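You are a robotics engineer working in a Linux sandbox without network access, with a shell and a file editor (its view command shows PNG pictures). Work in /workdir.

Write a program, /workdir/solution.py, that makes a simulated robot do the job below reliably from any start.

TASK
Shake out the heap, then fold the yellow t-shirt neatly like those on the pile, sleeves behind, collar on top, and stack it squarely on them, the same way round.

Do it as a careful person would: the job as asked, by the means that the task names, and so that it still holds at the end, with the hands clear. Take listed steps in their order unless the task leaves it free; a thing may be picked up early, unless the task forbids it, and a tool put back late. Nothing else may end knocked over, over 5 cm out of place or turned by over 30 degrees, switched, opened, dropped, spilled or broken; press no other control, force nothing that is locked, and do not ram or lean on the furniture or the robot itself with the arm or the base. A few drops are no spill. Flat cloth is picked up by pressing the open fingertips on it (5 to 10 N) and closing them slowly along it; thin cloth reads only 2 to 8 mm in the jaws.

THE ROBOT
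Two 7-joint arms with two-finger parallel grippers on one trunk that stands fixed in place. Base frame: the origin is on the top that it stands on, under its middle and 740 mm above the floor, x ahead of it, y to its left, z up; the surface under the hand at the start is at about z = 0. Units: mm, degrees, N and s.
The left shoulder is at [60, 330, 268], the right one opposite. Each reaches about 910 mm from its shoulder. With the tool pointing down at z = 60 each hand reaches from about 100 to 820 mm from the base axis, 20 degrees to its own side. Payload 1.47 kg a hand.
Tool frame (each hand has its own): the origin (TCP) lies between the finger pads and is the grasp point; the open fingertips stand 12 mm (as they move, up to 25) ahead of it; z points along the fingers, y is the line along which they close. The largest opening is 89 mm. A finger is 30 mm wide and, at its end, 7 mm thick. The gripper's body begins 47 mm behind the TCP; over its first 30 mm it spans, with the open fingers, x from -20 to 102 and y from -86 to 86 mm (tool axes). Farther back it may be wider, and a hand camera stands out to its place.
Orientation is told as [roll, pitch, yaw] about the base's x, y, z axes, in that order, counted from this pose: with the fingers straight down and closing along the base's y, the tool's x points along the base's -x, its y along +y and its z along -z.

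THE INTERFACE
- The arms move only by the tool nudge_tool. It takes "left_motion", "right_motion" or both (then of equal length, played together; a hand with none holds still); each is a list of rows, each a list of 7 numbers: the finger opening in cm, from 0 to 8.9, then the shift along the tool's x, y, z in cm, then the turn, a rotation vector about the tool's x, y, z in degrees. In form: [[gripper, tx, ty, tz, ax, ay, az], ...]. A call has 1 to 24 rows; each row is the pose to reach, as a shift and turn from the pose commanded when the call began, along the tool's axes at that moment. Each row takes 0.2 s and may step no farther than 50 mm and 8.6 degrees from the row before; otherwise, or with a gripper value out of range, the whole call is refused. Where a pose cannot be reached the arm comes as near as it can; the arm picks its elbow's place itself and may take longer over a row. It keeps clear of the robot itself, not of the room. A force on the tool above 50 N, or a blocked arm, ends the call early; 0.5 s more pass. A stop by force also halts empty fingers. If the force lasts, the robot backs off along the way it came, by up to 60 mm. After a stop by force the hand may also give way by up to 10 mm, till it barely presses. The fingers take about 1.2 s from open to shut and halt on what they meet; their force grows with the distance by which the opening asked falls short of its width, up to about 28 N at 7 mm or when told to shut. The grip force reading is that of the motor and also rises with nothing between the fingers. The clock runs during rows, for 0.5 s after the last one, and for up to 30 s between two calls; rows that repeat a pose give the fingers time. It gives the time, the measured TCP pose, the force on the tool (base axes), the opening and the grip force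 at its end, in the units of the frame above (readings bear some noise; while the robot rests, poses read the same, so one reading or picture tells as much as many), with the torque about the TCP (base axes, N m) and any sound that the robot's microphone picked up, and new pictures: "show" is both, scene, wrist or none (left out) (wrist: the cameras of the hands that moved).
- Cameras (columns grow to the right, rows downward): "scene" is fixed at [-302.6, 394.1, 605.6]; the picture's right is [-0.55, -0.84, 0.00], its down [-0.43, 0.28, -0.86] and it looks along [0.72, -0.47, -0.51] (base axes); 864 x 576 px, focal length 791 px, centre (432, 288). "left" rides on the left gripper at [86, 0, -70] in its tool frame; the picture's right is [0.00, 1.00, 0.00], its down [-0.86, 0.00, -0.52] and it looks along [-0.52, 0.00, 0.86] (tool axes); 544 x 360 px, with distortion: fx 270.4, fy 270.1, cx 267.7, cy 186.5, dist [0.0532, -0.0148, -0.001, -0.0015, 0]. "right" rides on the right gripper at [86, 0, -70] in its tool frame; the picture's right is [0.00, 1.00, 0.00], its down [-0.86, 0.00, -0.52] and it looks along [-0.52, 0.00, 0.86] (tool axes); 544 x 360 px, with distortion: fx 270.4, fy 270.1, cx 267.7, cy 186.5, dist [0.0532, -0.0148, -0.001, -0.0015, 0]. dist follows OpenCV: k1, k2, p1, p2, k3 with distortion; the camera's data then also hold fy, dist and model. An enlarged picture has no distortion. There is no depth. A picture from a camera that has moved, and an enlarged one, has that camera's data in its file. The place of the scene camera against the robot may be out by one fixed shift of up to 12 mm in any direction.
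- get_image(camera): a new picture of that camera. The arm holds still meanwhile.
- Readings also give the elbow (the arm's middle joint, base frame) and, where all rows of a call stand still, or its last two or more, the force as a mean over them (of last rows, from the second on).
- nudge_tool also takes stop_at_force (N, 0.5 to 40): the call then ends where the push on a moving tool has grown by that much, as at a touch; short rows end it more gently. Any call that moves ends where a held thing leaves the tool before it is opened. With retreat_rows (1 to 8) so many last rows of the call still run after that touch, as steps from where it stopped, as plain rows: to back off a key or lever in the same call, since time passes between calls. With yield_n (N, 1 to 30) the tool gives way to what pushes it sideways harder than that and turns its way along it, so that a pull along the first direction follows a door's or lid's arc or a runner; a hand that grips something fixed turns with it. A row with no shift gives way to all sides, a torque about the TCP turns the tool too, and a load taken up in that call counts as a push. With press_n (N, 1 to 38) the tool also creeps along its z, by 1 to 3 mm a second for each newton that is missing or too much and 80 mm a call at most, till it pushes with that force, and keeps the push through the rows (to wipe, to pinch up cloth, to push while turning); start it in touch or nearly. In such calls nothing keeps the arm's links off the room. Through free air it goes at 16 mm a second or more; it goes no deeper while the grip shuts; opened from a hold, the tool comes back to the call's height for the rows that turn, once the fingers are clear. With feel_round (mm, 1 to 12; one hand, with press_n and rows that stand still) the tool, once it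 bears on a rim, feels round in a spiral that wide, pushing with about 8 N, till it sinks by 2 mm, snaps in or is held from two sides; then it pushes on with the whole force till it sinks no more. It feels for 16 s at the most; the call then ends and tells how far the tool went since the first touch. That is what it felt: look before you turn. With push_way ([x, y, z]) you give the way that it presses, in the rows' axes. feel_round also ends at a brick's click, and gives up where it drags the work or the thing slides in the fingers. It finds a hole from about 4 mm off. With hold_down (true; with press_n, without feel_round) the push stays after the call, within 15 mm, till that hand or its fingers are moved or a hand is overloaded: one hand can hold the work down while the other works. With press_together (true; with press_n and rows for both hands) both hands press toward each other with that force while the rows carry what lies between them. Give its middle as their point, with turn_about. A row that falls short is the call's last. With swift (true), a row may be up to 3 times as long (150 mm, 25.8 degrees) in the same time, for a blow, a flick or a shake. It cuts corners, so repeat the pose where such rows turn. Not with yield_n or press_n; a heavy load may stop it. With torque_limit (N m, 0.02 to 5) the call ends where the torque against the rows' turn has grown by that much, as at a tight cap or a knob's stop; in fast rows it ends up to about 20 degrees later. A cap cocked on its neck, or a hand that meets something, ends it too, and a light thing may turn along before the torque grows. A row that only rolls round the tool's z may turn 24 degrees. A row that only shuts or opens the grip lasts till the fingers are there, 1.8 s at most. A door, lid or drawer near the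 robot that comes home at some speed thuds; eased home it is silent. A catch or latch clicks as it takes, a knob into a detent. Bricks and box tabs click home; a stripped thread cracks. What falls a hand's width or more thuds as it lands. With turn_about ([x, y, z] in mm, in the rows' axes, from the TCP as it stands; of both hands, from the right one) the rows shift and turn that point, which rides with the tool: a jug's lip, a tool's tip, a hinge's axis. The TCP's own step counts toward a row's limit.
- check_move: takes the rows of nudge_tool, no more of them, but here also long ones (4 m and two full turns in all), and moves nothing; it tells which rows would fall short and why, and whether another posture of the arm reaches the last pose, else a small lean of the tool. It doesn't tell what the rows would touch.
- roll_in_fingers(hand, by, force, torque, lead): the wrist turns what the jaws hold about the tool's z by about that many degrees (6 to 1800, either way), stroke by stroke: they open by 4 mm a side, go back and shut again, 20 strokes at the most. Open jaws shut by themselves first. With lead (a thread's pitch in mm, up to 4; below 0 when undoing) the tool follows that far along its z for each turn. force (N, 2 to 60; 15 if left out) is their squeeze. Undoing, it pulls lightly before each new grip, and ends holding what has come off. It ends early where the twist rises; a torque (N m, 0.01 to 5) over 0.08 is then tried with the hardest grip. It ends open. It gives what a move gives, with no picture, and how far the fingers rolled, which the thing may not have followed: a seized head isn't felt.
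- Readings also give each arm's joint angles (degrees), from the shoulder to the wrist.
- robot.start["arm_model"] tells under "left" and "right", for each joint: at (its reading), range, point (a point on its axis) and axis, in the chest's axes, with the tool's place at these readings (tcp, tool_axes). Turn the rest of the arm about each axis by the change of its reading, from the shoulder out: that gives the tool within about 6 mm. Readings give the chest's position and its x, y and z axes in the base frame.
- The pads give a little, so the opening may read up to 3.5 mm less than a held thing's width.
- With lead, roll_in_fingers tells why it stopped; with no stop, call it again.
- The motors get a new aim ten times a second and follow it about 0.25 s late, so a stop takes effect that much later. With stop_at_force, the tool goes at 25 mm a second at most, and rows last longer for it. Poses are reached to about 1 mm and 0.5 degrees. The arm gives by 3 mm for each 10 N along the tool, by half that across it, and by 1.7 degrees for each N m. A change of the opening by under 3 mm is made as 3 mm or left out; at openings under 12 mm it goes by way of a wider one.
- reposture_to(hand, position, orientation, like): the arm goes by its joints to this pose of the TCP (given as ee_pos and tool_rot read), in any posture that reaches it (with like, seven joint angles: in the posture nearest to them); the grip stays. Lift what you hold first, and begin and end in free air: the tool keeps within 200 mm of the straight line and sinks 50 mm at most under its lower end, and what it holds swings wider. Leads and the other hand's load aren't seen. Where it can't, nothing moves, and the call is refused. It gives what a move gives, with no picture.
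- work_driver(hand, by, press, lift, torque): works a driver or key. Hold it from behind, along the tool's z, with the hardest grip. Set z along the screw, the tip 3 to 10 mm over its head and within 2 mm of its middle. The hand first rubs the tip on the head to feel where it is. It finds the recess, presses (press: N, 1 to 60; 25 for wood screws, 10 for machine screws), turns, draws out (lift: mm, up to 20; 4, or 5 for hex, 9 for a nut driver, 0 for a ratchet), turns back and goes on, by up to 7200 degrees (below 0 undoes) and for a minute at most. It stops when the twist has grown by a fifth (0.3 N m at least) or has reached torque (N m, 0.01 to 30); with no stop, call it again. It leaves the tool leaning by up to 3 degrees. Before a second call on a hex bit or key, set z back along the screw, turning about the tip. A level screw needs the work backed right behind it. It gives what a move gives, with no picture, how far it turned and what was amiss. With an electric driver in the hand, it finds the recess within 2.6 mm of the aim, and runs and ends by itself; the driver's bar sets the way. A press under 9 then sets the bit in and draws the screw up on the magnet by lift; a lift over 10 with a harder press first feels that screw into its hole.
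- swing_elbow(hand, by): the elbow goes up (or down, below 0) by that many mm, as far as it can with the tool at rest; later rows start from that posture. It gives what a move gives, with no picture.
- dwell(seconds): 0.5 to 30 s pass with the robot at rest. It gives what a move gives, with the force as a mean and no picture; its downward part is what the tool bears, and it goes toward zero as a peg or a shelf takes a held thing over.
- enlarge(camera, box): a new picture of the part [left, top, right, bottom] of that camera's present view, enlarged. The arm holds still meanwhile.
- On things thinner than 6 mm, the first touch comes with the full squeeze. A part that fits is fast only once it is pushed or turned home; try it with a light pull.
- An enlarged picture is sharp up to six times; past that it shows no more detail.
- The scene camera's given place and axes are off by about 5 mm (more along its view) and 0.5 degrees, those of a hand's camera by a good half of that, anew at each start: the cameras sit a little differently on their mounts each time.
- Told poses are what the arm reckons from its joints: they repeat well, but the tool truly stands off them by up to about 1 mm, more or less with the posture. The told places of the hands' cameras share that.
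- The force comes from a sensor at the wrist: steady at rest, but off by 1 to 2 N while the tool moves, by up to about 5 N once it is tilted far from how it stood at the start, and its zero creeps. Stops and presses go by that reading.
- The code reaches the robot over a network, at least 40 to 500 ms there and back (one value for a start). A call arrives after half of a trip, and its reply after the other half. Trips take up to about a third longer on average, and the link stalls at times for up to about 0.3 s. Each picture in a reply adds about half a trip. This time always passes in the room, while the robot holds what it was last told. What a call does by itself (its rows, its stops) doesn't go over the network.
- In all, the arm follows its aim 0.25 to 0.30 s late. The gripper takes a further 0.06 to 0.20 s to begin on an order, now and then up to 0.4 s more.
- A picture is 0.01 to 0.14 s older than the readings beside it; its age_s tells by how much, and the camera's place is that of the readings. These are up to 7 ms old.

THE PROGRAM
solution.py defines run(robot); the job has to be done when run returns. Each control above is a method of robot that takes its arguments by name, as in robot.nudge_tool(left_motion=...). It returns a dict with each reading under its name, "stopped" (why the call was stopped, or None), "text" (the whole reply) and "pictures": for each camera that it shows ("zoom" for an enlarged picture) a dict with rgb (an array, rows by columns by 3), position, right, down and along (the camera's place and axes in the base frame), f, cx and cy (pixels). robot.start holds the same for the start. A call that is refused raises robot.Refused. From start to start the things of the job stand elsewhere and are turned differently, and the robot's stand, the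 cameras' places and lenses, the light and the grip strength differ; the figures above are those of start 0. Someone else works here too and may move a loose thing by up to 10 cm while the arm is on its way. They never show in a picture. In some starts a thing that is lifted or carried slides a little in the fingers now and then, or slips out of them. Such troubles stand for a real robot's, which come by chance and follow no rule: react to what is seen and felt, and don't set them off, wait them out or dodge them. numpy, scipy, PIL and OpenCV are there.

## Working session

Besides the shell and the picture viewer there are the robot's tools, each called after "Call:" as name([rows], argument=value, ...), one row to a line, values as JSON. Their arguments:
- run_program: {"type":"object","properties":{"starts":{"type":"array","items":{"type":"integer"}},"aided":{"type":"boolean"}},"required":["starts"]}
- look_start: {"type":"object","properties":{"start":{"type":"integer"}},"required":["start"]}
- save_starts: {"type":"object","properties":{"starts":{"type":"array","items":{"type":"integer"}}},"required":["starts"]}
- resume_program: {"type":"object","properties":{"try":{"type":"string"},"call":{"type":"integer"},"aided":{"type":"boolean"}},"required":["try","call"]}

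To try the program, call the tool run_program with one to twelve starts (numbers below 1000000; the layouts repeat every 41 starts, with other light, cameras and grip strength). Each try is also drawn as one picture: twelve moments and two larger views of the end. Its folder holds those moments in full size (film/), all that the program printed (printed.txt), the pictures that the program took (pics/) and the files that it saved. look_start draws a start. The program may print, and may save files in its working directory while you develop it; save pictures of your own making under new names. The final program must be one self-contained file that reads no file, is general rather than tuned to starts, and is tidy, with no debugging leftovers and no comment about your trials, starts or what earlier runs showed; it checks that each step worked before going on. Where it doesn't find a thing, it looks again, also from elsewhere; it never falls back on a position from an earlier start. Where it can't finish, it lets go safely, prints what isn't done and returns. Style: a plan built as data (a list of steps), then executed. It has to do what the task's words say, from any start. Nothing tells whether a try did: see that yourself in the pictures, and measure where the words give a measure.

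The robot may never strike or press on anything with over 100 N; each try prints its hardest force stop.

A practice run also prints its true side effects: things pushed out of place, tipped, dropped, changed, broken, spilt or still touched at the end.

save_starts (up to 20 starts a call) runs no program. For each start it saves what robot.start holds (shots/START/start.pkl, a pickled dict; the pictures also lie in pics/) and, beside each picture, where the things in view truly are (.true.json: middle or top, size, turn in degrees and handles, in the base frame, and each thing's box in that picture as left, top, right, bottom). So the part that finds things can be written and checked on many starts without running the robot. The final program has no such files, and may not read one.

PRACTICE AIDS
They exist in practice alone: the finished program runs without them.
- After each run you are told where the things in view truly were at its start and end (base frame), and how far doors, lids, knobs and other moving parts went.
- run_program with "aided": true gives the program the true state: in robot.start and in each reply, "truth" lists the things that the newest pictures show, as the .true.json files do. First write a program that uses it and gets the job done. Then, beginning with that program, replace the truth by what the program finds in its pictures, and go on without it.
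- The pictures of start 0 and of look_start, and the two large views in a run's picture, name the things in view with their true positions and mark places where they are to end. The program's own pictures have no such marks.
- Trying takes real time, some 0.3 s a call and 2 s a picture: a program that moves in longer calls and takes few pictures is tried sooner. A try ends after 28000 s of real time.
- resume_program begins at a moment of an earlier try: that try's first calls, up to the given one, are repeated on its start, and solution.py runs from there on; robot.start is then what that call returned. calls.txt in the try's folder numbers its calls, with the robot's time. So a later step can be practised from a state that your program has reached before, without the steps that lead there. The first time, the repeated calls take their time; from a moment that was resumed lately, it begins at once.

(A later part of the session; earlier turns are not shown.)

```bash
cd /workdir && cat src/b_vision.py src/c_shapes.py
```

```text
def project(picture, points):
    """Picture columns and rows of base-frame points; -1 behind the camera."""
    rays = points - np.asarray(picture["position"])
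    depth = rays @ np.asarray(picture["along"])
    ahead = depth > 1
    depth = np.where(ahead, depth, 1)
    x, y = rays @ np.asarray(picture["right"]) / depth, rays @ np.asarray(picture["down"]) / depth
    if picture.get("dist") is not None:
        k1, k2, p1, p2, k3 = picture["dist"]
        r = np.minimum(x * x + y * y, 2.5)
        gain = 1 + k1 * r + k2 * r**2 + k3 * r**3
        x, y = x * gain + 2 * p1 * x * y + p2 * (r + 2 * x * x), y * gain + p1 * (r + 2 * y * y) + 2 * p2 * x * y
    columns = picture["f"] * x + picture["cx"]
    rows = picture.get("fy", picture["f"]) * y + picture["cy"]
    return np.where(ahead, columns, -1).astype(np.float32), np.where(ahead, rows, -1).astype(np.float32)


class Grid:
    """A level window seen from above: rows run against x, columns against y."""

    def __init__(self, x_range, y_range, cell):
        self.corner, self.cell = np.array([x_range[1], y_range[1]], float), cell
        self.x, self.y = np.meshgrid(np.arange(x_range[1], x_range[0], -cell),
                                     np.arange(y_range[1], y_range[0], -cell), indexing="ij")

    def points(self, z):
        return np.dstack([self.x, self.y, np.full(self.x.shape, z)])

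    def places(self, mask):
        return np.column_stack([self.x[mask], self.y[mask]])

    def sample(self, layer, places):
        index = (self.corner - np.asarray(places, float)) / self.cell
        return ndimage.map_coordinates(layer, np.moveaxis(np.atleast_2d(index), -1, 0), output=float, order=1,
                                       mode="nearest")

    def fill(self, outline):
        mask = np.zeros(self.x.shape, np.uint8)
        index = (self.corner - outline)[:, ::-1] / self.cell
        return cv2.fillPoly(mask, [np.round(index * 8).astype(np.int32)], 1, shift=3) > 0


class Photo:
    """A hand camera's picture, with how yellow each pixel is against the wooden top."""

    YELLOW_OVER_WOOD = 0.43
    FINGER_ROW = 205

    def __init__(self, picture):
        self.picture = picture
        rgb = cv2.GaussianBlur(np.asarray(picture["rgb"], np.float32), (0, 0), 0.8) + 2
        self.light = np.log(rgb[..., 0] + rgb[..., 1])
        self.green = np.log(rgb[..., 1] / rgb[..., 0])
        tint = self.green + np.log(rgb[..., 1] / rgb[..., 2])
        rows, columns = np.indices(tint.shape)
        height, width = tint.shape
        inside = (np.minimum(rows, height - 1 - rows) > 1) & (np.minimum(columns, width - 1 - columns) > 1)
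        self.trust = (inside * np.exp(-np.hypot(columns - width / 2, rows - height / 2) / 50)).astype(np.float32)
        bench = Grid((110, 330), picture["position"][1] + np.array([-330, 330]), 8).points(0)
        clear = self.pick(self.trust * (rows < self.FINGER_ROW), bench) > 0
        tints, greens, lights = (self.pick(layer, bench)[clear] for layer in (tint, self.green, self.light))
        wood = np.abs(tints - np.percentile(tints, 15)) < 0.15
        self.yellow = (tint - np.median(tints[wood])) / self.YELLOW_OVER_WOOD
        self.green -= np.median(greens[wood])
        dark = (self.light < np.median(lights[wood]) - 0.8) & (self.yellow < 0.5)
        fingers = ndimage.binary_opening((rows > self.FINGER_ROW) & (dark | (self.yellow < -0.4)), iterations=2)
        self.trust[ndimage.distance_transform_edt(~fingers) < 9] = 0

    def pick(self, layer, points):
        return cv2.remap(layer, *project(self.picture, points), cv2.INTER_LINEAR)


class TopView:
    """Photos laid together on a level plane."""

    def __init__(self, photos, grid, z=3):
        self.photos, self.grid, self.z = photos, grid, z
        points = grid.points(z)
        self.trust = np.array([photo.pick(photo.trust, points) for photo in photos])
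        self.seen = self.trust.max(0) > 0
        self.yellow = self.blend([photo.pick(photo.yellow, points) for photo in photos])
        self.green = self.blend([photo.pick(photo.green, points) for photo in photos])
        self.lights = [photo.pick(photo.light, points) for photo in photos]
        self.cloth = ndimage.binary_opening(self.seen & (self.yellow > 0.55), iterations=2)

    def blend(self, layers):
        return (np.array(layers) * self.trust).sum(0) / np.maximum(self.trust.sum(0), 1e-12)

    def patches(self, least_area=6000):
        """The separate pieces of cloth in view, the largest first."""
        labels, count = ndimage.label(self.cloth)
        areas = ndimage.sum(self.cloth, labels, range(1, count + 1)) * self.grid.cell**2
        return [ndimage.binary_fill_holes(labels == k + 1) for k in np.argsort(-areas) if areas[k] > least_area]

    def creases(self):
        """Thin dark lines, such as seams and edges, as a share of the brightness."""
        fine, wide = 1.5 / self.grid.cell, 6 / self.grid.cell
        return self.blend([cv2.GaussianBlur(light, (0, 0), wide) - cv2.GaussianBlur(light, (0, 0), fine)
                           for light in self.lights])


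class Frame:
    """Places on a garment: u from its collar toward its hem, v to the left of that."""

    def __init__(self, collar, angle):
        self.collar, self.angle = np.asarray(collar, float), angle
        self.along = heading(angle)
        self.side = across(self.along)

    def place(self, u, v=0.0):
        return self.collar + np.multiply.outer(u, self.along) + np.multiply.outer(v, self.side)

    def local(self, places):
        offset = np.asarray(places) - self.collar
        return offset @ self.along, offset @ self.side


class Patch:
    """One piece of cloth in a top view."""

    def __init__(self, view, mask):
        self.view, self.grid, self.mask = view, view.grid, mask
        self.places = self.grid.places(mask)
        self.rim = self.grid.places(mask & ~ndimage.binary_erosion(mask))
        self.middle = self.places.mean(0)
        self.area = len(self.places) * self.grid.cell**2
        inner, outer = ndimage.distance_transform_edt(mask), ndimage.distance_transform_edt(~mask)
        self.depth_map = np.where(mask, inner - 0.5, 0.5 - outer) * self.grid.cell

    def depth(self, places):
        """How far inside the cloth these places are; below zero outside."""
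        return self.grid.sample(self.depth_map, places)

    def tip(self, direction, near=None):
        """The part of the rim, or of the rim near a place, that lies farthest in that direction."""
        reach = self.rim @ unit(direction)
        if near is not None:
            reach = reach - 3 * np.maximum(np.linalg.norm(self.rim - near, axis=1) - 60, 0)
        return self.rim[reach > reach.max() - 3].mean(0)

    def far_ends(self):
        """The two tips that lie farthest apart."""
        ways = [heading(angle) for angle in range(0, 180, 2)]
        way = max(ways, key=lambda way: np.ptp(self.rim @ way))
        return self.tip(way), self.tip(-way)

    def inward(self, tip, by):
        """A place on the cloth that far in from a tip."""
        near = self.places[np.linalg.norm(self.places - tip, axis=1) < 2 * by]
        return tip - by * unit(tip - near.mean(0))

    def edge(self, start, way):
        """Where a line from a place on the cloth last leaves it."""
        line = start + np.outer(np.arange(0, 320.0), way)
        on_cloth = np.flatnonzero(self.depth(line) > 0)
        return line[on_cloth[-1]] if len(on_cloth) else line[0]


SHIRT_LENGTH, SHIRT_HALF_WIDTH, COLLAR_HALF_WIDTH = 425, 161, 58
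SHOULDER_POINT, ARMPIT = (36, 143), 185
PACKET_LENGTH, PACKET_HALF_WIDTH = 221, 92


def shirt_edges(folded_sides=()):
    """Points along the neck, shoulders, sides and hem of the shirt, as (u, v), with these sides folded in."""
    neck = [((11, 0), (8, 35), 2), ((SHIRT_LENGTH, 60), (SHIRT_LENGTH, 10), 3)]
    open_side = [((0, COLLAR_HALF_WIDTH), SHOULDER_POINT, 7), ((SHIRT_LENGTH, 126), (SHIRT_LENGTH, 80), 3),
                 ((ARMPIT + 45, SHIRT_HALF_WIDTH), (SHIRT_LENGTH - 30, SHIRT_HALF_WIDTH), 10)]
    folded_side = [((0, COLLAR_HALF_WIDTH), (8, 75), 2), ((45, PACKET_HALF_WIDTH), (SHIRT_LENGTH - 30, PACKET_HALF_WIDTH), 14)]
    return np.vstack([np.linspace(*line) * [1, side] for side in (1, -1)
                      for line in neck + (folded_side if side in folded_sides else open_side)])


def fit_outline(patch, folded_sides=(), angles=(0, 180)):
    """The frame in which the shirt's edges best follow the patch's rim, and by how much they miss it."""
    edges = shirt_edges(folded_sides)

    def misses(values):
        return patch.depth(Frame(values[:2], values[2]).place(*edges.T))

    def guess(angle):
        return [*(patch.middle - Frame((0, 0), angle).place(210, -35 * sum(folded_sides))), angle]

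    fits = [optimize.least_squares(misses, guess(angle), loss="soft_l1", f_scale=4, diff_step=1e-3,
                                   x_scale=[1, 1, 0.3], max_nfev=30) for angle in angles]
    best = min(fits, key=lambda fit: fit.cost)
    return Frame(best.x[:2], best.x[2]), np.abs(best.fun)


def hem_corners(patch, toward):
    """The two corners of the end of the cloth that lies in that direction, by the hand on their side."""
    return {hand: patch.tip(toward + [0, 0.8 * SIDE[hand]]) for hand in HANDS}
```

```bash
cd /workdir && cat src/d_hands.py
```

```text
PINCH_FORCE = 7
AMPLE_ROOM = 18
SHOULDER_TURN = 70
LONGEST_SPAN = 615


def wrist_and_elbow(hand, pose):
    """Roughly how far the wrist is from the shoulder's axis and from the shoulder, and the elbow's x."""
    tool = pose.axes[:, 2]
    flange = pose.place - 269 * tool - [*SHOULDER[hand], 268]
    out = np.array([*unit(flange[:2]), 0])
    wrist = flange - 76 * unit(np.cross(tool, np.cross(out, tool)))
    radius, span = wrist @ out, np.linalg.norm(wrist)
    bend = np.arccos(np.clip((298**2 + span**2 - 351**2) / (2 * 298 * span), -1, 1))
    return radius, span, SHOULDER[hand][0] + out[0] * 298 * np.cos(np.arctan2(wrist[2], radius) + bend)


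def eased(hand, pose, way=(1.0, 0.0)):
    """The pose, leant along that line just enough for the arm to be neither cramped nor stretched."""
    way = np.asarray(way) * (1 if (pose.xy - SHOULDER[hand]) @ way >= 0 else -1)
    stretched = wrist_and_elbow(hand, pose)[1] > LONGEST_SPAN
    for lean in range(0, 44, 2):
        leant = pose.but(lean=pose.lean + lean * (-way if stretched else way))
        radius, span, elbow_x = wrist_and_elbow(hand, leant)
        if radius > 145 and elbow_x > -35 and span <= LONGEST_SPAN:
            break
    return leant


def wrist_turn(hand, pose):
    """The last joint's turn from its stop, 0 to 360."""
    out = (pose.place - 269 * pose.axes[:, 2])[:2] - SHOULDER[hand]
    return (pose.yaw - angle_of(out)) * SIDE[hand]


def wound(hand, way, period=180):
    """The way with each further half or whole turn of the jaws that the wrist allows."""
    ways = [[pose.but(yaw=pose.yaw + period * k) for pose in way] for k in range(-4, 5)]
    return [way for way in ways if all(8 < wrist_turn(hand, pose) < 352 for pose in way)]


def staged(ways, breaks):
    """The ways cut before these way points, where the elbows are to be raised."""
    cuts = [0, *breaks, None]
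    return [{hand: way[start:end] for hand, way in ways.items()} for start, end in zip(cuts, cuts[1:])]


def camera_gap(ways):
    """A quick measure of the room between each hand's camera and the other hand."""
    gaps = []
    for poses in zip(*ways.values()):
        cameras = [pose.place + pose.axes @ [86, 0, -70] for pose in poses]
        bodies = [pose.place + pose.axes @ [0, 0, -70] for pose in poses]
        gaps += [np.linalg.norm(cameras[0] - cameras[1]) - 54]
        gaps += [np.linalg.norm(camera - body) - 65 for camera, body in zip(cameras, bodies[::-1])]
    return min(gaps)


class Hands(Arms):
    """Cloth handling with one hand or both."""

    def routes(self, goals):
        """Ways through free air to these poses: straight, or turning the hands while they are well apart."""
        def apart(hand, like, x=None):
            x = np.clip(like.x, 210, 450) if x is None else x
            return eased(hand, Pose.at((x, 170 * SIDE[hand]), 260, like.yaw, grip=goals[hand].grip))

        now = self.pose
        yield {hand: [goal] for hand, goal in goals.items()}
        yield {hand: [apart(hand, goal), goal] for hand, goal in goals.items()}
        yield {hand: [apart(hand, now[hand]), goal] for hand, goal in goals.items()}
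        yield {hand: [apart(hand, now[hand]), apart(hand, now[hand], 345), apart(hand, goal, 345), apart(hand, goal), goal]
               for hand, goal in goals.items()}

    def roomiest(self, options, stages_of=lambda option: [option]):
        """The first option with ample room, else the one with the most; None if all are too tight."""
        rated = []
        for option in options:
            stages = stages_of(option)
            rated.append((self.room(*stages), option))
            if rated[-1][0] >= AMPLE_ROOM and self.reachable(stages[0]):
                return option
        rated = sorted((pair for pair in rated if 0 < pair[0] < AMPLE_ROOM), key=lambda pair: -pair[0])
        return next((option for _, option in rated[:6] if self.reachable(stages_of(option)[0])), None)

    def travel(self, route, **options):
        """Moves empty hands through free air."""
        self.move({hand: way + way[-1:] for hand, way in route.items()}, step=60, turn=14, swift=True, **options)

    def go_to(self, goals, **options):
        route = self.roomiest(self.routes(goals))
        if route is None:
            for hand in goals:
                self.raise_elbow(hand)
            route = self.roomiest(self.routes(goals))
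        if route is None:
            raise Setback("no free way for the arms")
        self.travel(route, **options)

    def approach(self, plans, breaks=()):
        """Brings the hands over the start of the best of these plans, and returns it with its turn of the jaws."""
        def stages(option):
            route, ways = option
            first, *rest = staged(ways, breaks)
            return [{hand: route[hand] + way for hand, way in first.items()}, *rest]

        def options():
            for plan in plans:
                turned = [{}]
                for hand, way in plan.items():
                    turned = [{**ways, hand: option} for ways in turned for option in wound(hand, way)]
                for ways in turned:
                    if len(ways) == 1 or camera_gap(ways) > 0:
                        for route in self.routes({hand: self.hover(hand, way[0]) for hand, way in ways.items()}):
                            yield route, ways

        best = self.roomiest(options(), stages)
        if best is None:
            raise Setback("out of reach")
        self.travel(best[0])
        return best[1]

    def upright(self, hand, pose, shoulder_turn=None):
        """The joints that reach a pose with the elbow at its highest, or with the shoulder turned as given."""
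        bearing = -SIDE[hand] * angle_of((pose.place - 269 * pose.axes[:, 2])[:2] - SHOULDER[hand])
        joints = self.arm[hand].solve(np.array([bearing, 10, 0, 100, 0, 90, wrist_turn(hand, pose) - 180]), pose, 1.0)
        if shoulder_turn is None:
            return joints
        return self.arm[hand].solve(joints + (shoulder_turn - joints[0]) * np.array([1, 0, -1, 0, 0, 0, 0]), pose)

    def swing_room(self, hand, joints):
        """The least gap while the arm goes by its joints to that posture."""
        way = np.linspace(self.joints(hand), joints, 12)[1:]
        other = OTHER[hand]
        return room_left({hand: np.array([self.arm[hand].balls(stop, OPEN) for stop in way]),
                          other: self.arm[other].balls(self.joints(other), OPEN)[None]})

    def swing(self, hand, pose, joints):
        """Takes an empty hand to a pose by way of its joints."""
        turn = Rotation.from_matrix(pose.axes @ DOWN).as_euler("xyz", degrees=True)
        try:
            self.reply = self.robot.reposture_to(hand=hand, position=pose.place.tolist(), orientation=turn.tolist(),
                                                 like=joints.tolist())
        except self.robot.Refused as refusal:
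            raise Setback(str(refusal)) from refusal
        self.read_pose(hand, pose.yaw, self.pose[hand].grip)

    def square_elbows(self):
        """Brings the arms back to the posture in which the elbows give way sideways, not backward."""
        for hand in HANDS:
            if abs(self.joints(hand)[0] - SHOULDER_TURN) > 14:
                self.swing(hand, self.pose[hand], self.upright(hand, self.pose[hand], SHOULDER_TURN))

    @staticmethod
    def touching(xy, surface, yaw, lean=(0, 0), opening=0):
        """The pose in which the fingertips meet a level surface at this place."""
        pose = Pose.at(xy, 0, yaw, lean, opening)
        axes = pose.axes
        tips = axes[:, 2] * finger_reach(opening)
        drop = abs(axes[2, 0]) * 15 + abs(axes[2, 1]) * (opening / 2 + 7)
        return pose.but(xy=pose.xy - tips[:2], z=surface - tips[2] + drop)

    def pinch_pose(self, hand, xy, closing, opening=40, surface=3):
        """Fingertips on the cloth at this place, closing along that line."""
        yaw = angle_of(closing) - 90
        lean = eased(hand, self.touching(xy, surface, yaw, opening=opening), across(unit(closing))).lean
        return self.touching(xy, surface, yaw, lean, opening)

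    @staticmethod
    def hover(hand, pose):
        return eased(hand, pose.raised(85))

    def pinch(self, poses, force=PINCH_FORCE, slide=(0, 0)):
        """Presses the open fingertips on the cloth and closes them along it, the hands sliding meanwhile."""
        self.move({hand: [pose.raised(25), pose.raised(4)] for hand, pose in poses.items()}, step=35)
        shares = (0.3, 0.65, 1, 1) if np.any(slide) else (0,)
        self.play({hand: [self.pose[hand]] * 2 + [self.pose[hand].but(xy=self.pose[hand].xy + share * np.asarray(slide), grip=0)
                                                  for share in shares] for hand in poses}, press_n=force)
        self.check_hold(poses)

    def check_hold(self, hands):
        for hand in hands:
            if self.width(hand) < 0.4:
                raise Setback(f"the {hand} hand holds nothing")

    def release(self, opening=45, sweep=(0, 0)):
        """Opens both hands and lifts them off; with a sweep they first brush the edge that they held flat."""
        self.move({hand: [self.pose[hand].but(grip=opening)] for hand in HANDS})
        swept = {hand: pose.but(xy=pose.xy + sweep) for hand, pose in self.pose.items()}
        self.move({hand: [pose, pose.but(xy=pose.xy + 0.2 * np.asarray(sweep)).raised(25), self.hover(hand, pose)]
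                   for hand, pose in swept.items()}, step=18 if np.any(sweep) else 45)
```

```bash
cd /workdir && cat src/f_folder.py
```

```text
HANG_X = 310
SLEEVE_HANG, HEM_HANG = 410, 465
SLEEVE_LAYS = {1: (110, 480), -1: (530, 180)}
HEM_LAYS = {1: (100, 485), -1: (525, 130)}


def abreast(twists, middle, z, half, line=90):
    """Both hands holding the shirt, on a line that runs from the right one to the left one."""
    return {hand: eased(hand, Pose.at(np.add(middle, SIDE[hand] * half * heading(line)), z, twists[hand] + line))
            for hand in HANDS}


def in_turn(*stations):
    return {hand: [station[hand] for station in stations] for hand in HANDS}


def lowering(twists, start, end, z, half, line=90):
    """The stations at which a shirt that hangs from this height is drawn out on the table."""
    run = np.subtract(end, start)
    return [abreast(twists, start, z + 15, half, line),
            *(abreast(twists, start + 0.96 * share * run, z + (42 - z) * share, half, line) for share in np.linspace(0, 1, 5)),
            abreast(twists, end, 33, half, line)]


class Folder(Mover):
    """Shakes, lays, folds and carries the shirt with both hands."""

    def lifting(self, spots, closing, opening, slide=(0, 0)):
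        """The stations of a pinch at these spots and just above it, and the hands' turn against their line."""
        pinches = {hand: self.pinch_pose(hand, spots[hand], closing, opening) for hand in HANDS}
        lifted = {hand: eased(hand, pose.but(xy=pose.xy + slide, z=110, grip=0)) for hand, pose in pinches.items()}
        line = wrap(angle_of(spots["left"] - spots["right"]), 90)
        return [pinches, lifted], {hand: pose.yaw - line for hand, pose in pinches.items()}

    def hang(self, spots, closing, opening, z, half, slide=(0, 0)):
        """Lifts the shirt by two spots till it hangs freely between the hands; returns their turn against their line."""
        stations, twists = self.lifting(spots, closing, opening, slide)
        ways = self.approach([in_turn(*stations, abreast(twists, (HANG_X, 0), z, half))])
        self.pinch({hand: way[0] for hand, way in ways.items()}, slide=slide)
        self.move({hand: way[1:] for hand, way in ways.items()})
        self.check_hold(HANDS)
        return {hand: way[-1].yaw - 90 for hand, way in ways.items()}

    def shake_and_lay(self, twists, z, half, lay_from, lay):
        """Shakes the hanging shirt and draws it out on the table, from one x to another."""
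        hold = dict(self.pose)
        strokes = [(30, -50), (-30, 30), (30, -50), (-30, 30), (0, 0), (0, 0)]
        self.move({hand: [hold[hand].but(x=HANG_X + ahead, y=SIDE[hand] * half, z=z + up) for ahead, up in strokes]
                   for hand in HANDS}, step=140, swift=True)
        ways = in_turn(*lowering(twists, (lay[0], 0), (lay[1], 0), lay_from, half))
        if self.room(ways) < AMPLE_ROOM:
            for hand in HANDS:
                self.raise_elbow(hand)
        self.move(ways, step=35)
        self.check_hold(HANDS)
        self.release()

    def shake_by_sleeves(self, patch, tips, direction):
        """Hangs the shirt taut between these tips, shakes it and lays it away from the robot (1) or toward it (-1)."""
        span = tips["left"] - tips["right"]
        spots = {hand: patch.inward(tips[hand], 24) for hand in HANDS}
        twists = self.hang(spots, across(span), 44, SLEEVE_HANG, max(150, np.linalg.norm(span) / 2 - 35))
        self.play(self.divide(in_turn(abreast(twists, (HANG_X, 0), SLEEVE_HANG, 270)), 10, 7), stop_at_force=2)
        half = (self.pose["left"].y - self.pose["right"].y) / 2 - 5
        self.shake_and_lay(twists, SLEEVE_HANG, half, 375, SLEEVE_LAYS[direction])

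    def shake_by_hem(self, patch, direction):
        """Hangs the shirt by its hem, which lies in that direction along x, and lays it flat with the hem there again."""
        toward = np.array([direction, 0.0])
        corners = hem_corners(patch, toward)
        hem = unit(corners["left"] - corners["right"])
        inward = across(hem) * -np.sign(across(hem) @ toward)
        spots = {hand: patch.edge(corners[hand] - 22 * SIDE[hand] * hem + 60 * inward, -inward) + 15 * inward
                 for hand in HANDS}
        half = np.linalg.norm(spots["left"] - spots["right"]) / 2
        twists = self.hang(spots, inward, 40, HEM_HANG, half, slide=20 * inward)
        self.shake_and_lay(twists, HEM_HANG, half + 2, 440, HEM_LAYS[direction])

    def turn_by_sleeves(self, patch, tips):
        """Lays the shirt down a quarter turn round; returns where each hand has left its sleeve."""
        spots = {hand: patch.inward(tips[hand], 24) for hand in HANDS}
        stations, twists = self.lifting(spots, across(tips["left"] - tips["right"]), 44)
        plans = []
        for side in (1, -1):
            start, end, turn = (HANG_X + 10, -150 * side), (HANG_X, 100 * side), 90 * side
            plans.append(in_turn(*stations, abreast(twists, (HANG_X + 10, 0), 370, 165),
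                                 abreast(twists, np.multiply(start, [1, 0.5]), 370, 165, 90 + turn / 2),
                                 *lowering(twists, start, end, 340, 165, 90 + turn)))
        ways = self.approach(plans)
        self.pinch({hand: way[0] for hand, way in ways.items()})
        self.move({hand: way[1:] for hand, way in ways.items()}, step=35)
        self.check_hold(HANDS)
        self.release()
        return {hand: way[-1].xy for hand, way in ways.items()}

    def fold(self, edges, crease, way, heights):
        """Pinches two places on an edge and carries them that way over the crease, from one height to another."""
        opening, inset, sweep = 40, 12, 35
        slide = way * opening / 2

        def arc(hand, edge, splay):
            spot = edge + inset * way
            first = self.pinch_pose(hand, spot, way, opening, heights[0])
            poses = [self.touching(spot, heights[0], first.yaw, first.lean + splay, opening)]
            radius = (crease - spot - slide) @ way
            for share in np.linspace(0, 1, 7)[1:]:
                xy = spot + slide + way * radius * (1 - np.cos(np.pi * share))
                z = np.interp(share, [0, 1], heights) + (0.8 * radius + 6) * np.sin(np.pi * share)
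                poses.append(self.touching(xy, z, first.yaw, eased(hand, self.touching(xy, z, first.yaw, splay)).lean))
            return poses + [self.hover(hand, poses[-1].but(xy=poses[-1].xy + sweep * way, grip=36))]

        apart = across(way) * np.sign(across(way) @ (edges[0] - edges[1]))
        orders = sorted((HANDS, HANDS[::-1]), key=lambda hands: -SIDE[hands[0]] * (apart[1] - apart[0] * way[1]))
        ways = self.approach([{hand: arc(hand, edge, sign * splay * apart) for hand, edge, sign in zip(hands, edges, (1, -1))}
                              for hands in orders for splay in (0, 12)])
        self.pinch({hand: poses[0] for hand, poses in ways.items()}, slide=slide)
        self.move({hand: poses[1:-1] for hand, poses in ways.items()}, step=25)
        self.check_hold(HANDS)
        self.release(36, sweep * way)

    def carry(self, patch, packet, pile, top):
        """Scoops up the packet by its fold, lets it hang and lays it on the pile, the fold coming down last."""
        lean, opening, depth = 45, 50, 22
        half, length, out = packet.width / 2 - 24, packet.length, packet.along
        turn = wrap(pile.angle - packet.angle, 0, 180)
        fold, high = packet.place(length / 2), top + length + 30
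        end = pile.place(length / 2 - 30)
        start = end - pile.along * (length + 5)

        def way(hand):
            def at(middle, z, turned=turn, lean=0):
                ahead = heading(packet.angle + turned)
                xy, yaw = middle + SIDE[hand] * (half + 3) * across(ahead), packet.angle + turned - 90
                pose = self.touching(xy, z, yaw, lean * ahead + 5 * SIDE[hand] * across(ahead))
                return self.touching(xy, z, yaw, eased(hand, pose).lean)

            under = patch.edge(packet.place(0, SIDE[hand] * half), out) - out * (depth + opening / 2 * np.cos(np.radians(lean)))
            scoop = self.touching(under, 2, packet.angle - 90, lean * out + 5 * SIDE[hand] * across(out), opening)
            rise = [at(fold - 20 * out, 45, 0, lean), at(fold - 40 * out, 0.7 * length, 0, 30), at(fold - 30 * out, high, 0, 18)]
            fall = [at(start + (end - start) * share, top + 14 + (length - 14) * (1 - share) * (1 + 0.3 * share))
                    for share in np.linspace(0, 1, 7)]
            off = fall[-1].but(xy=fall[-1].xy + 12 * pile.along, grip=34)
            return [scoop, *rise, at(start, high), *fall, off.raised(20), eased(hand, off.raised(100))]

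        ways = self.approach([{hand: way(hand) for hand in HANDS}], breaks=[4])
        before = {hand: poses[0].but(xy=poses[0].xy + (depth + 12) * out) for hand, poses in ways.items()}
        self.move({hand: [pose.raised(60), pose.raised(20), pose] for hand, pose in before.items()})
        self.move({hand: poses[:1] for hand, poses in ways.items()}, step=10)
        self.move({hand: [pose.but(grip=0)] for hand, pose in self.pose.items()})
        self.check_hold(HANDS)
        self.move({hand: poses[1:4] for hand, poses in ways.items()}, step=25)
        for hand in HANDS:
            self.raise_elbow(hand)
        self.check_hold(HANDS)
        self.move({hand: poses[4:-2] for hand, poses in ways.items()}, step=25)
        self.move({hand: [pose.but(grip=34)] for hand, pose in self.pose.items()})
        self.move({hand: poses[-2:] for hand, poses in ways.items()}, step=20)

    def let_go(self):
        """Puts down over the table whatever the hands hold, opens them and lifts them."""
        holding = [hand for hand in HANDS if not self.pose[hand].grip]
        shift = np.array([HANG_X, 0]) - np.mean([pose.xy for pose in self.pose.values()], axis=0)
        over = {hand: eased(hand, pose.but(xy=pose.xy + shift, lean=(0, 0))) for hand, pose in self.pose.items()}
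        stages = [lambda: {hand: [pose.but(grip=max(pose.grip, 45))] for hand, pose in self.pose.items()},
                  lambda: {hand: [eased(hand, pose.but(z=max(pose.z, 160)))] for hand, pose in self.pose.items()}]
        if any(self.pose[hand].z > 110 for hand in holding):
            stages.insert(0, lambda: {hand: [pose, eased(hand, pose.but(z=60))] for hand, pose in over.items()})
        for stage in stages:
            with suppress(Setback, self.robot.Refused):
                self.move(stage())
```

```bash
cd /workdir && cat src/g_job.py
```

```text
BENCH = Grid((20, 620), (-390, 390), 1.5)
ROOM = Grid((-150, 620), (-800, 800), 4)
LOOKOUTS = ((330, 110), (260, 200), (400, 280))
PILE_TOP, PILE_SIZE = 42, {"length": 217, "width": 176}
MOST_PUSHES, MOST_SETBACKS = 6, 8


def lookout(hand, place=LOOKOUTS[0]):
    return Pose.at((place[0], SIDE[hand] * place[1]), 440, 0, (26, 0), OPEN)


class Job:
    """The steps of the job, and the checks that tell whether each has worked."""

    def __init__(self, robot):
        self.hands = Folder(robot)
        self.shirt = self.frame = self.packet = None
        self.home = self.pile = self.pile_hand = None
        self.hem_side = -1

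    def photos(self, place):
        hands = self.hands
        for hand in HANDS:
            if abs(hands.pose[hand].y) > 350 or abs(hands.joints(hand)[0] - SHOULDER_TURN) > 110:
                hands.swing(hand, lookout(hand), hands.upright(hand, lookout(hand), SHOULDER_TURN))
        hands.go_to({hand: lookout(hand, place) for hand in HANDS}, show="wrist")
        photos = [Photo(hands.reply["pictures"][hand]) for hand in HANDS]
        hands.square_elbows()
        return photos

    def look(self, z=3):
        """Finds the shirt on the table, from other places too if need be."""
        for place in LOOKOUTS:
            view = TopView(self.photos(place), BENCH, z)
            patches = [Patch(view, mask) for mask in view.patches(12000)]
            if patches:
                self.shirt = min(patches, key=lambda patch: abs(patch.middle[1]))
                return
        raise Setback("the shirt is not to be seen")

    def look_at_pile(self, place, angle=None, z=PILE_TOP):
        """The pile from above, as it shows; without an angle near its own, its collar tells which way it lies."""
        other = OTHER[self.pile_hand]
        aside = Pose.at((400, 300 * SIDE[other]), 400, 25 * SIDE[other], (10, 0), OPEN)
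        if np.linalg.norm(self.hands.pose[other].place - aside.place) > 20:
            self.hands.go_to({other: aside})
        for _ in range(3):
            view = self.hands.view_from_above(self.pile_hand, place, z)
            patches = [Patch(view, mask) for mask in view.patches(15000)]
            if not patches:
                break
            patch = min(patches, key=lambda patch: np.linalg.norm(patch.middle - place))
            if np.linalg.norm(patch.middle - place) < 70:
                block = block_around(patch, angle)
                near, far = collar_lines(patch, block)
                return block._replace(angle=block.angle + 180 * (angle is None and far > near))
            place = patch.middle
        raise Setback("the pile is not to be seen")

    def find_pile(self):
        for place in LOOKOUTS:
            view = TopView(self.photos(place), ROOM, PILE_TOP)
            patches = [Patch(view, mask) for mask in view.patches(8000)]
            if len(patches) > 1:
                middle = max((patch.middle for patch in patches), key=lambda middle: abs(middle[1]))
                self.pile_hand = "left" if middle[1] > 0 else "right"
                self.pile = self.look_at_pile(middle)._replace(**PILE_SIZE)
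                return
        raise Setback("the pile is not to be seen")

    def pile_is_known(self):
        return self.pile is not None

    @property
    def collar_side(self):
        """The end along x at which the collar of the open shirt has to lie, to end up like the pile's."""
        return 1 if self.pile.along[0] > 0 else -1

    def shake_out(self):
        self.look()
        tips = sorted(self.shirt.far_ends(), key=lambda tip: -tip[1])
        self.hands.shake_by_sleeves(self.shirt, dict(zip(HANDS, tips)), 1)
        self.hem_side = -1
        self.look()

    def hem_shows(self):
        corners = hem_corners(self.shirt, np.array([self.hem_side, 0.0]))
        return 250 < np.linalg.norm(corners["left"] - corners["right"]) < 350

    def spread(self):
        self.hands.shake_by_hem(self.shirt, self.hem_side)
        self.look()

    def lies_flat(self, folded_sides=()):
        angles = (0, 180) if not folded_sides else (self.frame.angle,)
        frame, misses = fit_outline(self.shirt, folded_sides, angles)
        if misses.mean() > 7 or misses.max() > 30:
            return False
        self.frame = frame
        return True

    def sleeve_tips(self):
        tips = [self.shirt.tip(side * self.frame.side, self.frame.place(130, side * 200)) for side in (1, -1)]
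        return dict(zip(HANDS, sorted(tips, key=lambda tip: -tip[1])))

    def shows_front(self):
        raise NotImplementedError

    def turn(self):
        """Turns the open shirt face down with its collar at the right end."""
        face_up, collar_right = self.shows_front(), self.frame.along[0] * self.collar_side < 0
        if collar_right and not face_up:
            return
        tips = self.sleeve_tips()
        if collar_right == face_up:
            left_at = self.hands.turn_by_sleeves(self.shirt, tips)
            self.look()
            tips = {OTHER[hand]: self.shirt.tip(left_at[hand] - left_at[OTHER[hand]], left_at[hand]) for hand in HANDS}
        self.hands.shake_by_sleeves(self.shirt, tips, self.collar_side)
        self.hem_side = -self.collar_side
        self.look()
        if self.hem_shows():
            self.spread()

    def lies_ready(self):
        return self.lies_flat() and self.frame.along[0] * self.collar_side < 0 and not self.shows_front()

    def fold_side(self, side):
        frame, outward = self.frame, side * self.frame.side
        sleeve = np.clip(frame.local(self.shirt.tip(outward, frame.place(130, side * 200)))[0], 90, 150) - 15
        edges = [self.shirt.edge(frame.place(u), outward) for u in (sleeve, SHIRT_LENGTH - 28)]
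        self.hands.fold(edges, frame.place(0, side * (PACKET_HALF_WIDTH + 6)), -outward, (3, 14))
        self.look(8)

    def fold_in_half(self):
        frame = self.frame
        collar = frame.local(self.shirt.tip(-frame.along))[0]
        way = frame.along * self.collar_side
        edges = [self.shirt.edge(frame.place(200, v), -way) for v in (72, -72)]
        self.hands.fold(edges, frame.place(collar + PACKET_LENGTH + 3 + 5 * self.collar_side), way, (8, 22))
        self.look(22)

    def is_packet(self):
        self.packet = block_around(self.shirt, 0)
        return abs(self.packet.length - PACKET_LENGTH) < 22 and abs(self.packet.width - 2 * PACKET_HALF_WIDTH) < 22

    def stage(self):
        return self.pile._replace(middle=np.multiply(STAGE, [1, SIDE[self.pile_hand]]), angle=wrap(3 * SIDE[self.pile_hand], self.pile.angle, 180))

    def push_pile(self, goal, top, distance, turn):
        """Pushes the pile toward a goal, looking after each push, till it is that near to it."""
        self.pile = self.look_at_pile(self.pile.middle, self.pile.angle, top)._replace(**PILE_SIZE)
        self.home = self.home or self.pile
        lane = max(self.home.middle[0] + 15, LANE_X)
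        for _ in range(MOST_PUSHES):
            if self.pile.is_near(goal, distance, turn):
                return
            end = self.hands.push(self.pile_hand, self.pile, goal, lane, top == PILE_TOP)
            if end is None:
                return
            self.pile = self.look_at_pile(end.middle, end.angle, top)._replace(**PILE_SIZE)

    def push_pile_near(self):
        self.push_pile(self.stage(), PILE_TOP, (42, 22), 7)

    def pile_is_near(self):
        return self.pile.is_near(self.stage(), (65, 35), 13)

    def stack(self):
        self.look(22)
        if not self.is_packet():
            raise Setback("the packet has come undone")
        self.hands.carry(self.shirt, self.packet, self.pile, PILE_TOP)
        self.packet = self.look_at_pile(self.pile.middle, self.pile.angle, PILE_TOP + 20)

    def is_stacked(self):
        return self.packet.is_near(self.pile, 20, 10) and self.packet.length < 245 and self.packet.width < 215

    def push_pile_back(self):
        self.push_pile(self.home, PILE_TOP + 20, 22, 10)

    def pile_is_back(self):
        return self.pile.is_near(self.home, 35, 20)


Step = namedtuple("Step", "name action check")

PLAN = [
    Step("find the pile", Job.find_pile, Job.pile_is_known),
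    Step("shake out the heap", Job.shake_out, Job.hem_shows),
    Step("spread the shirt", Job.spread, Job.lies_flat),
    Step("turn it face down", Job.turn, Job.lies_ready),
    Step("fold one side in", partial(Job.fold_side, side=1), partial(Job.lies_flat, folded_sides=(1,))),
    Step("fold the other side in", partial(Job.fold_side, side=-1), partial(Job.lies_flat, folded_sides=(1, -1))),
    Step("fold it in half", Job.fold_in_half, Job.is_packet),
    Step("push the pile near", Job.push_pile_near, Job.pile_is_near),
    Step("stack the shirt", Job.stack, Job.is_stacked),
    Step("push the pile back", Job.push_pile_back, Job.pile_is_back),
]


def run(robot):
    job = Job(robot)
    for step in PLAN:
        try:
            step.action(job)
            if not step.check(job):
                print("check failed:", step.name)
        except (Setback, robot.Refused) as setback:
            print(step.name, setback)
            job.hands.let_go()
            return
```

```bash
cd /workdir && cat src/e_pile.py; cat dev/dbg.py dev/dbg2.py dev/aid1.py
```

```text
class Block(namedtuple("Block", "middle angle length width")):
    """A folded shirt from above, or arrays of its poses with x and y first; the angle points from collar to fold."""

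    @property
    def along(self):
        return heading(self.angle)

    def place(self, u, v=0.0):
        return Frame(self.middle, self.angle).place(u, v)

    def stop(self, index):
        return self._replace(middle=self.middle[:, index], angle=self.angle[index])

    def behind(self, face, gap=0):
        """Where the fingers stand that push it in this direction, counted from its own."""
        return self.middle - heading(self.angle + face) * ((self.width if face % 180 else self.length) / 2 + 15 + gap)

    def gap_to(self, place):
        u, v = (np.abs(((place - self.middle) * way).sum(0)) for way in (self.along, across(self.along)))
        return np.hypot(np.maximum(u - self.length / 2, 0), np.maximum(v - self.width / 2, 0))

    def is_near(self, other, distance, turn):
        return np.linalg.norm((self.middle - other.middle) / distance) < 1 and abs(wrap(self.angle - other.angle)) < turn


def block_around(patch, angle_near=None):
    """The rectangle that a folded shirt fills, squared to its straight edges."""
    (x, y), sizes, angle = cv2.minAreaRect(patch.rim.astype(np.float32))
    angle = angle + 90 * (sizes[1] > sizes[0]) if angle_near is None else wrap(angle, angle_near, 90)
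    middle = np.array([x, y])
    for _ in range(2):
        frame = Frame(middle, angle)
        stations = np.linspace(-65, 65, 14)
        sides = [[side * frame.local(patch.edge(frame.place(u), side * frame.side))[1] for u in stations] for side in (1, -1)]
        left, right = (np.polyfit(stations, side, 1) for side in sides)
        u = frame.local(patch.rim)[0]
        middle = frame.place((u.max() + u.min()) / 2, (left[1] - right[1]) / 2)
        angle += np.degrees(left[0] - right[0]) / 2
    return Block(middle, angle, np.ptp(u), left[1] + right[1])


def collar_lines(patch, block):
    """How strong the lines are in the middle of the collar's end, and of the other end."""
    u, v = Frame(block.middle, block.angle).local(patch.places)
    lines = patch.view.creases()[patch.mask]
    inner = (patch.depth(patch.places) > 12) & (np.abs(v) < 55)
    return [lines[inner & (end * u > block.length / 2 - 75)].std() for end in (-1, 1)]


FOOT_RADIUS, UPRIGHT_REACH, WRIST_SHIFT = 65, 226, 4.6
BENCH_HALF_WIDTH, LANE_X, STAGE = 375, 275, (355, 250)
PIVOT_LEAD, MOST_SLIP, MOST_CURVE = 35, 7, 0.3
MOST_SIDE_LEAN, BACK_LEAN = 9, 4


def pushed(block, face, length, slip, first_curve, last_curve):
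    """The block's poses under steady two-finger pushes, one push for each of the values.

    A point a little ahead of its middle can be steered like a car, with a little slip to the side.
    """
    share = np.linspace(0, 1, 11)[:, None]
    angles = block.angle + length * share * (first_curve + (last_curve - first_curve) * share / 2)
    steps = heading((angles[1:] + angles[:-1]) / 2 + face + slip) * length / 10
    leads = PIVOT_LEAD * heading(angles + face)
    gone = np.pad(np.cumsum(steps, 1), ((0, 0), (1, 0), (0, 0)))
    return block._replace(middle=block.middle.reshape(2, 1, -1) + leads[:, :1] + gone - leads, angle=angles)


def cramping(block, face, foot, bare):
    """How much too near its foot the pushing arm's wrist is, and how much a lean to the left would help that."""
    out = block.behind(face, (not bare) * BACK_LEAN * WRIST_SHIFT) - foot
    reach = np.linalg.norm(out, axis=0)
    return UPRIGHT_REACH - reach, (across(heading(block.angle + face)) * out).sum(0) / reach


def first_pushes(hand, block, goal, lane, bare):
    """The face and the poses of the first push of each good way to the goal in one or two pushes, the best first.

    Beside the bench the pile's middle stays behind the lane's x; a bare pile is not pushed from the bench's middle.
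    """
    foot = SHOULDER[hand][:, None, None]

    def miss(end):
        off = np.linalg.norm([*(end.middle.T - goal.middle).T, 2.5 * wrap(end.angle - goal.angle)], axis=0)
        return off + 2 * np.maximum(off - 12, 0)

    def paths(values, faces):
        start = block
        for face, part in zip(faces, values.reshape(len(faces), 4, -1)):
            path = pushed(start, face, *part)
            start = path.stop(-1)
            yield face, path, part

    def cost(values, faces):
        total = 0
        for face, path, (length, slip, *curves) in paths(values, faces):
            (x, y), (cramp, sideways) = path.middle, cramping(path, face, foot, bare)
            faults = [FOOT_RADIUS + 15 - path.gap_to(foot), 0.15 * (cramp + 10),
                      2 * (cramp - WRIST_SHIFT * MOST_SIDE_LEAN * np.abs(sideways)),
                      10 * (path.behind(face, 165)[0] - WORKPLACE_X[1]), x - max(block.middle[0], goal.middle[0] + 22),
                      np.minimum(x - lane, np.abs(y) - BENCH_HALF_WIDTH), STAGE[1] - 15 - np.abs(y),
                      bare * (190 - np.abs(path.behind(face)[1]))]
            effort = 8 + length * (0.02 + 0.0005 * slip**2 + 0.4 * np.square(curves).sum(0))
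            total += np.maximum(faults, 0).sum((0, 1)) + effort
        return total + miss(path.stop(-1))

    limits = [(15, 500), (-MOST_SLIP, MOST_SLIP), (-MOST_CURVE, MOST_CURVE), (-MOST_CURVE, MOST_CURVE)]
    fits = []
    for faces in ([face, *then] for face in (0, 90, 180, 270) for then in ([], [face + 90], [face - 90])):
        fit = optimize.differential_evolution(cost, limits * len(faces), args=(faces,), popsize=20, maxiter=120, tol=0.02,
                                              seed=0, polish=False, vectorized=True, updating="deferred")
        face, path, _ = next(paths(fit.x, faces))
        fits.append((fit.fun, face, [block._replace(middle=middle, angle=angle)
                                     for middle, angle in zip(path.middle[..., 0].T, path.angle[:, 0])]))
    fits.sort(key=lambda fit: fit[0])
    return [(face, path) for total, face, path in fits if total < min(fits[0][0] + 50, miss(block))]


def drawn_up(hand, pose):
    """A pose above this one, with the wrist leant away from the arm's foot when it is near to it, but not backward."""
    out = pose.xy - SHOULDER[hand]
    return pose.raised(140).but(lean=np.maximum(unit(out), [0, -1]) * np.clip((360 - np.linalg.norm(out)) / 5, 0, 28))


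class Mover(Hands):
    """Looks at the pile and slides it over the table with one hand."""

    def swing_over(self, hand, ways):
        """Swings the hand to the start of the roomiest of these ways, and returns that way; None if all are too tight."""
        rated = []
        for way in ways:
            joints = self.upright(hand, way[0])
            room = self.room({hand: way}, postures={hand: (way[0], joints)})
            rated.append((min(room, self.swing_room(hand, joints), AMPLE_ROOM), way, joints))
            if rated[-1][0] == AMPLE_ROOM:
                break
        room, way, joints = max(rated, key=lambda option: option[0], default=(0, None, None))
        if room <= 0:
            return None
        self.swing(hand, way[0], joints)
        return way

    def view_from_above(self, hand, place, z):
        """A top view of what lies at that place and height, without the bench's middle."""
        bearing = angle_of(place - SHOULDER[hand])
        yaws = [bearing + SIDE[hand] * turn for turn in (25, 55, 85, 335, 305)]
        if not self.swing_over(hand, [[Pose.at(place + 44 * heading(yaw), 400, yaw, 28 * heading(yaw), OPEN)] for yaw in yaws]):
            raise Setback("no free way to look at the pile")
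        self.move({hand: [self.pose[hand].but(grip=OPEN)]}, show="wrist")
        grid = Grid(place[0] + np.array([-330, 330]), np.sort(SIDE[hand] * np.array([120, abs(place[1]) + 330])), 1.5)
        return TopView([Photo(self.reply["pictures"][hand])], grid, z)

    def stroke(self, hand, face, path, bare):
        """The ways of a hand that pushes a block through these poses; its camera may pass over a bare pile."""
        def side_lean(stop):
            cramp, sideways = cramping(stop, face, SHOULDER[hand], bare)
            return np.sign(sideways) * np.clip(cramp / WRIST_SHIFT / max(abs(sideways), 0.3), 0, MOST_SIDE_LEAN)

        opening = np.interp(max(abs(side_lean(stop)) for stop in path), [3, MOST_SIDE_LEAN], [OPEN, 60])

        def behind(stop, gap=0):
            ahead = heading(stop.angle + face)
            lean = side_lean(stop) * across(ahead) - (not bare) * BACK_LEAN * ahead
            return self.touching(stop.behind(face, gap), 2, stop.angle + face, lean, opening)

        first, last = behind(path[0], 35), behind(path[-1], 20)
        way = [drawn_up(hand, first), first, *map(behind, path), last, drawn_up(hand, last)]
        return wound(hand, way, 180 if bare else 360)

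    def push(self, hand, block, goal, lane, bare):
        """Slides the block toward the goal with the open fingertips; returns where it should be, None if no push helps."""
        for face, path in first_pushes(hand, block, goal, lane, bare):
            way = self.swing_over(hand, self.stroke(hand, face, path, bare))
            if way:
                self.move({hand: way[1:2]})
                self.move({hand: way[2:]}, step=28)
                return path[-1]
        return None


import os, time, json
START = int(os.getcwd().split('start')[-1].split('_')[0]) if 'start' in os.getcwd() else 0
LOG = open('log.txt', 'a'); T0 = time.time()
def log(*a):
    LOG.write(' '.join(str(np.round(x, 1).tolist()) if isinstance(x, (np.ndarray, float, np.floating)) else str(x) for x in a) + '\n'); LOG.flush()
class Spy:
    def __init__(s, r):
        import pickle
        if 'arm_model' not in r.start: r.start['arm_model'] = pickle.load(open(f'/workdir/shots/{START}/start.pkl', 'rb'))['arm_model']
        s.r = r; s.start = r.start; s.Refused = r.Refused; s.n = 0; s.truth = {t['name']: t for t in r.start.get('truth') or []}
    def __getattr__(s, name):
        def call(**k):
            s.n += 1
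            try: d = getattr(s.r, name)(**k)
            except s.r.Refused as e:
                log(f'#{s.n} {name} REFUSED', e); raise
            for t in d.get('truth') or []: s.truth[t['name']] = t
            if name == 'check_move' and 'every' in d['text']: pass
            elif name == 'check_move': log(f'#{s.n} check', d['text'][:260].replace('\n', ';'))
            elif 'left_ee_pos' in d:
                hs = [h for h in HANDS if h + '_motion' in k or k.get('hand') == h]
                log(f"#{s.n} [{time.time()-T0:.0f}s t={d['time']}] {name[:5]}", {a: (np.round(b).astype(int).tolist() if a == 'like' else b) for a, b in k.items() if 'motion' not in a and b != 'none' and a not in ('position', 'orientation', 'hand')} or '', 'STOP ' + d['stopped'] if d['stopped'] else '',
                    *[f"| {h[0]} {np.round(d[h+'_ee_pos']).astype(int).tolist()} {np.round(d[h+'_tool_rot']).astype(int).tolist()} F{d[h+'_force']} w{d[h+'_width']} e{d[h+'_elbow'][0]:.0f} j{','.join(str(round(x)) for x in d[h+'_joint angles'])}" for h in hs])
                if 'short' in d['text']: log('    SHORT', d['text'].split('time:')[0][:300])
                if 'sound' in d['text'] or 'heard' in d['text']: log('    SOUND', [l for l in d['text'].split('\n') if 'sound' in l or 'heard' in l])
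            return d
        return call
    def shirt(s):
        t = s.truth.get('yellow t-shirt')
        if t: log('    truth', t['own_corners'], 'neck', t['neck'], 'open', t['lies_open'], 'top', t['top_z'])
        return t
    def face_down(s):
        c = np.array(s.truth['yellow t-shirt']['own_corners'])[:, :2]
        return (c[:, 0] * np.roll(c[:, 1], -1) - c[:, 1] * np.roll(c[:, 0], -1)).sum() < 0
_room = Arms.room
def room(s, *ways, **k):
    r = _room(s, *ways, **k)
    if k and r < 18: log('    room', round(r), why(s, *ways, **k))
    s.tried = getattr(s, 'tried', []) + [(r, ways)]; s.rooms = getattr(s, 'rooms', []) + [round(r)]; return r
Arms.room = room
_roomiest = Hands.roomiest
def roomiest(s, *a):
    s.rooms = []; s.tried = []; t = time.process_time(); r = _roomiest(s, *a)
    if len(s.rooms) > 1 or r is None or s.rooms[0] < 25: log('    rooms', s.rooms, f'{time.process_time()-t:.1f}s')
    if s.rooms and max(s.rooms) < 12: log('    why', why(s, *max(s.tried, key=lambda p: p[0])[1]))
    return r
Hands.roomiest = roomiest
def why(H, *stages, postures={}):
    poses = dict(H.pose); Q = {h: H.joints(h) for h in HANDS}; out = []
    for h, p in postures.items(): poses[h], Q[h] = p
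    for sn, ways in enumerate(stages):
        tracks = H.divide(ways, 45, 14, poses); n = len(next(iter(tracks.values()))); B = {}
        for h in HANDS:
            q = Q[h]; bs = []; worst = (999,); T = tracks.get(h, [poses[h]] * n); qs = []
            if sn and h in ways: q = H.arm[h].elbow_raised(q)
            for i, p in enumerate(T):
                q, b, sl = H.arm[h].follow(q, [p]); bs.append(b[0]); qs.append(np.round(q).astype(int).tolist())
                if sl < worst[0]: worst = (round(sl), i, qs[-1], np.round(p).astype(int).tolist())
            B[h] = np.array(bs); Q[h] = q; poses[h] = T[-1]
            if worst[0] < 3: out.append((sn, h, 'joint', worst))
            r = Arm.RADII; fx = fixed_balls(); k = len(Arm.HAND_BALLS)
            for name, g in (('fixed', np.linalg.norm(B[h][:, :k, None] - fx[:, :3], axis=3) - r[:k, None] - fx[:, 3]), ('rear', B[h][..., 0] - r - WORKPLACE_X[0]), ('front', WORKPLACE_X[1] - B[h][..., 0] - r), ('table', B[h][:, :1, 2] - r[0])):
                if g.min() < 15:
                    i = np.unravel_index(g.argmin(), g.shape); out.append((sn, h, name, round(g.min()), [int(x) for x in i], np.round(T[i[0]]).astype(int).tolist(), qs[i[0]]))
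        g = np.linalg.norm(B['left'][:, :, None] - B['right'][:, None], axis=3) - r[:, None] - r
        if g.min() < 15:
            i = np.unravel_index(g.argmin(), g.shape); out.append((sn, 'arms', round(g.min()), [int(x) for x in i], [np.round(t[i[0]]).astype(int).tolist() for t in tracks.values()]))
    return out

def ticket(name):
    for k in range(1000):
        try: os.mkdir(f'/tmp/ticket_{name}_{k}'); return k
        except FileExistsError: pass

_swing_room = Hands.swing_room
def swing_room(s, h, q):
    r = _swing_room(s, h, q)
    if r < 18: log('    swing room', round(r), np.round(s.joints(h)).tolist(), np.round(q).tolist())
    return r
Hands.swing_room = swing_room

def piles(H):
    ts = sorted((t for t in H.reply.get('truth') or [] if t['name'].startswith('folded')), key=lambda t: -t['centre'][2])
    if ts: log('    piles', [(t['centre'], wrap(t['yaw'] - 90)) for t in ts])
    H.robot.shirt()
def traced(cls, name, after=None):
    f = getattr(cls, name) if cls else globals()[name]
    def g(*a, **k):
        r = f(*a, **k); after(r, *a, **k); return r
    setattr(cls, name, g) if cls else globals().__setitem__(name, g)
traced(Job, 'look', lambda r, j, *a: (j.hands.robot.shirt(), log('LOOK', j.shirt.middle, round(j.shirt.area))))
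traced(Job, 'look_at_pile', lambda b, j, *a: (piles(j.hands), log('PILE', b.middle, wrap(b.angle), b.length, b.width, 'expected', *a[:2])))
traced(None, 'fit_outline', lambda r, p, *a: log('FIT', a[0] if a else '', r[0].collar, r[0].angle, 'miss', r[1].mean(), r[1].max()))
traced(None, 'block_around', lambda b, p, *a: log('BLOCK', *b))
traced(None, 'collar_lines', lambda c, *a: log('COLLAR', np.array(c, float) * 100))
traced(None, 'hem_corners', lambda c, *a: log('HEM', c['left'], c['right'], np.linalg.norm(c['left'] - c['right'])))
traced(Mover, 'stroke', lambda r, s, h, face, path, low: log('PUSH', face, path[0].middle, wrap(path[0].angle), '->', path[-1].middle, wrap(path[-1].angle), 'r', min(np.linalg.norm(p.behind(face) - SHOULDER[h]) for p in path)))
def announce(step):
    def action(job): log('=====', step.name); step.action(job)
    def check(job):
        ok = step.check(job); log('CHECK', step.name, 'ok' if ok else 'FAILED'); return ok
    return step._replace(action=action, check=check)
PLAN[:] = map(announce, PLAN)
_print = print
def print(*a): log('PRINT', *a); _print(*a)
_run = run
def run(robot):
    try: _run(Spy(robot))
    except Exception:
        import traceback; log(traceback.format_exc()); raise
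    log('END')

def shows_front(j):
    R = j.hands.robot; up = not R.face_down(); log('FACE up' if up else 'FACE down', j.frame.collar, j.frame.angle)
    for hand, photo in zip(HANDS, j.shirt.view.photos):
        c, r = project(photo.picture, np.c_[j.frame.place(np.array([-20, -20, 130, 130.]), np.array([-90, 90, -90, 90.])), np.full(4, 3)])
        R.enlarge(camera=hand, box=[int(max(c.min(), 0)), int(max(r.min(), 0)), int(min(c.max(), 543)), int(min(r.max(), 359))])
    return up
Job.shows_front = shows_front
```

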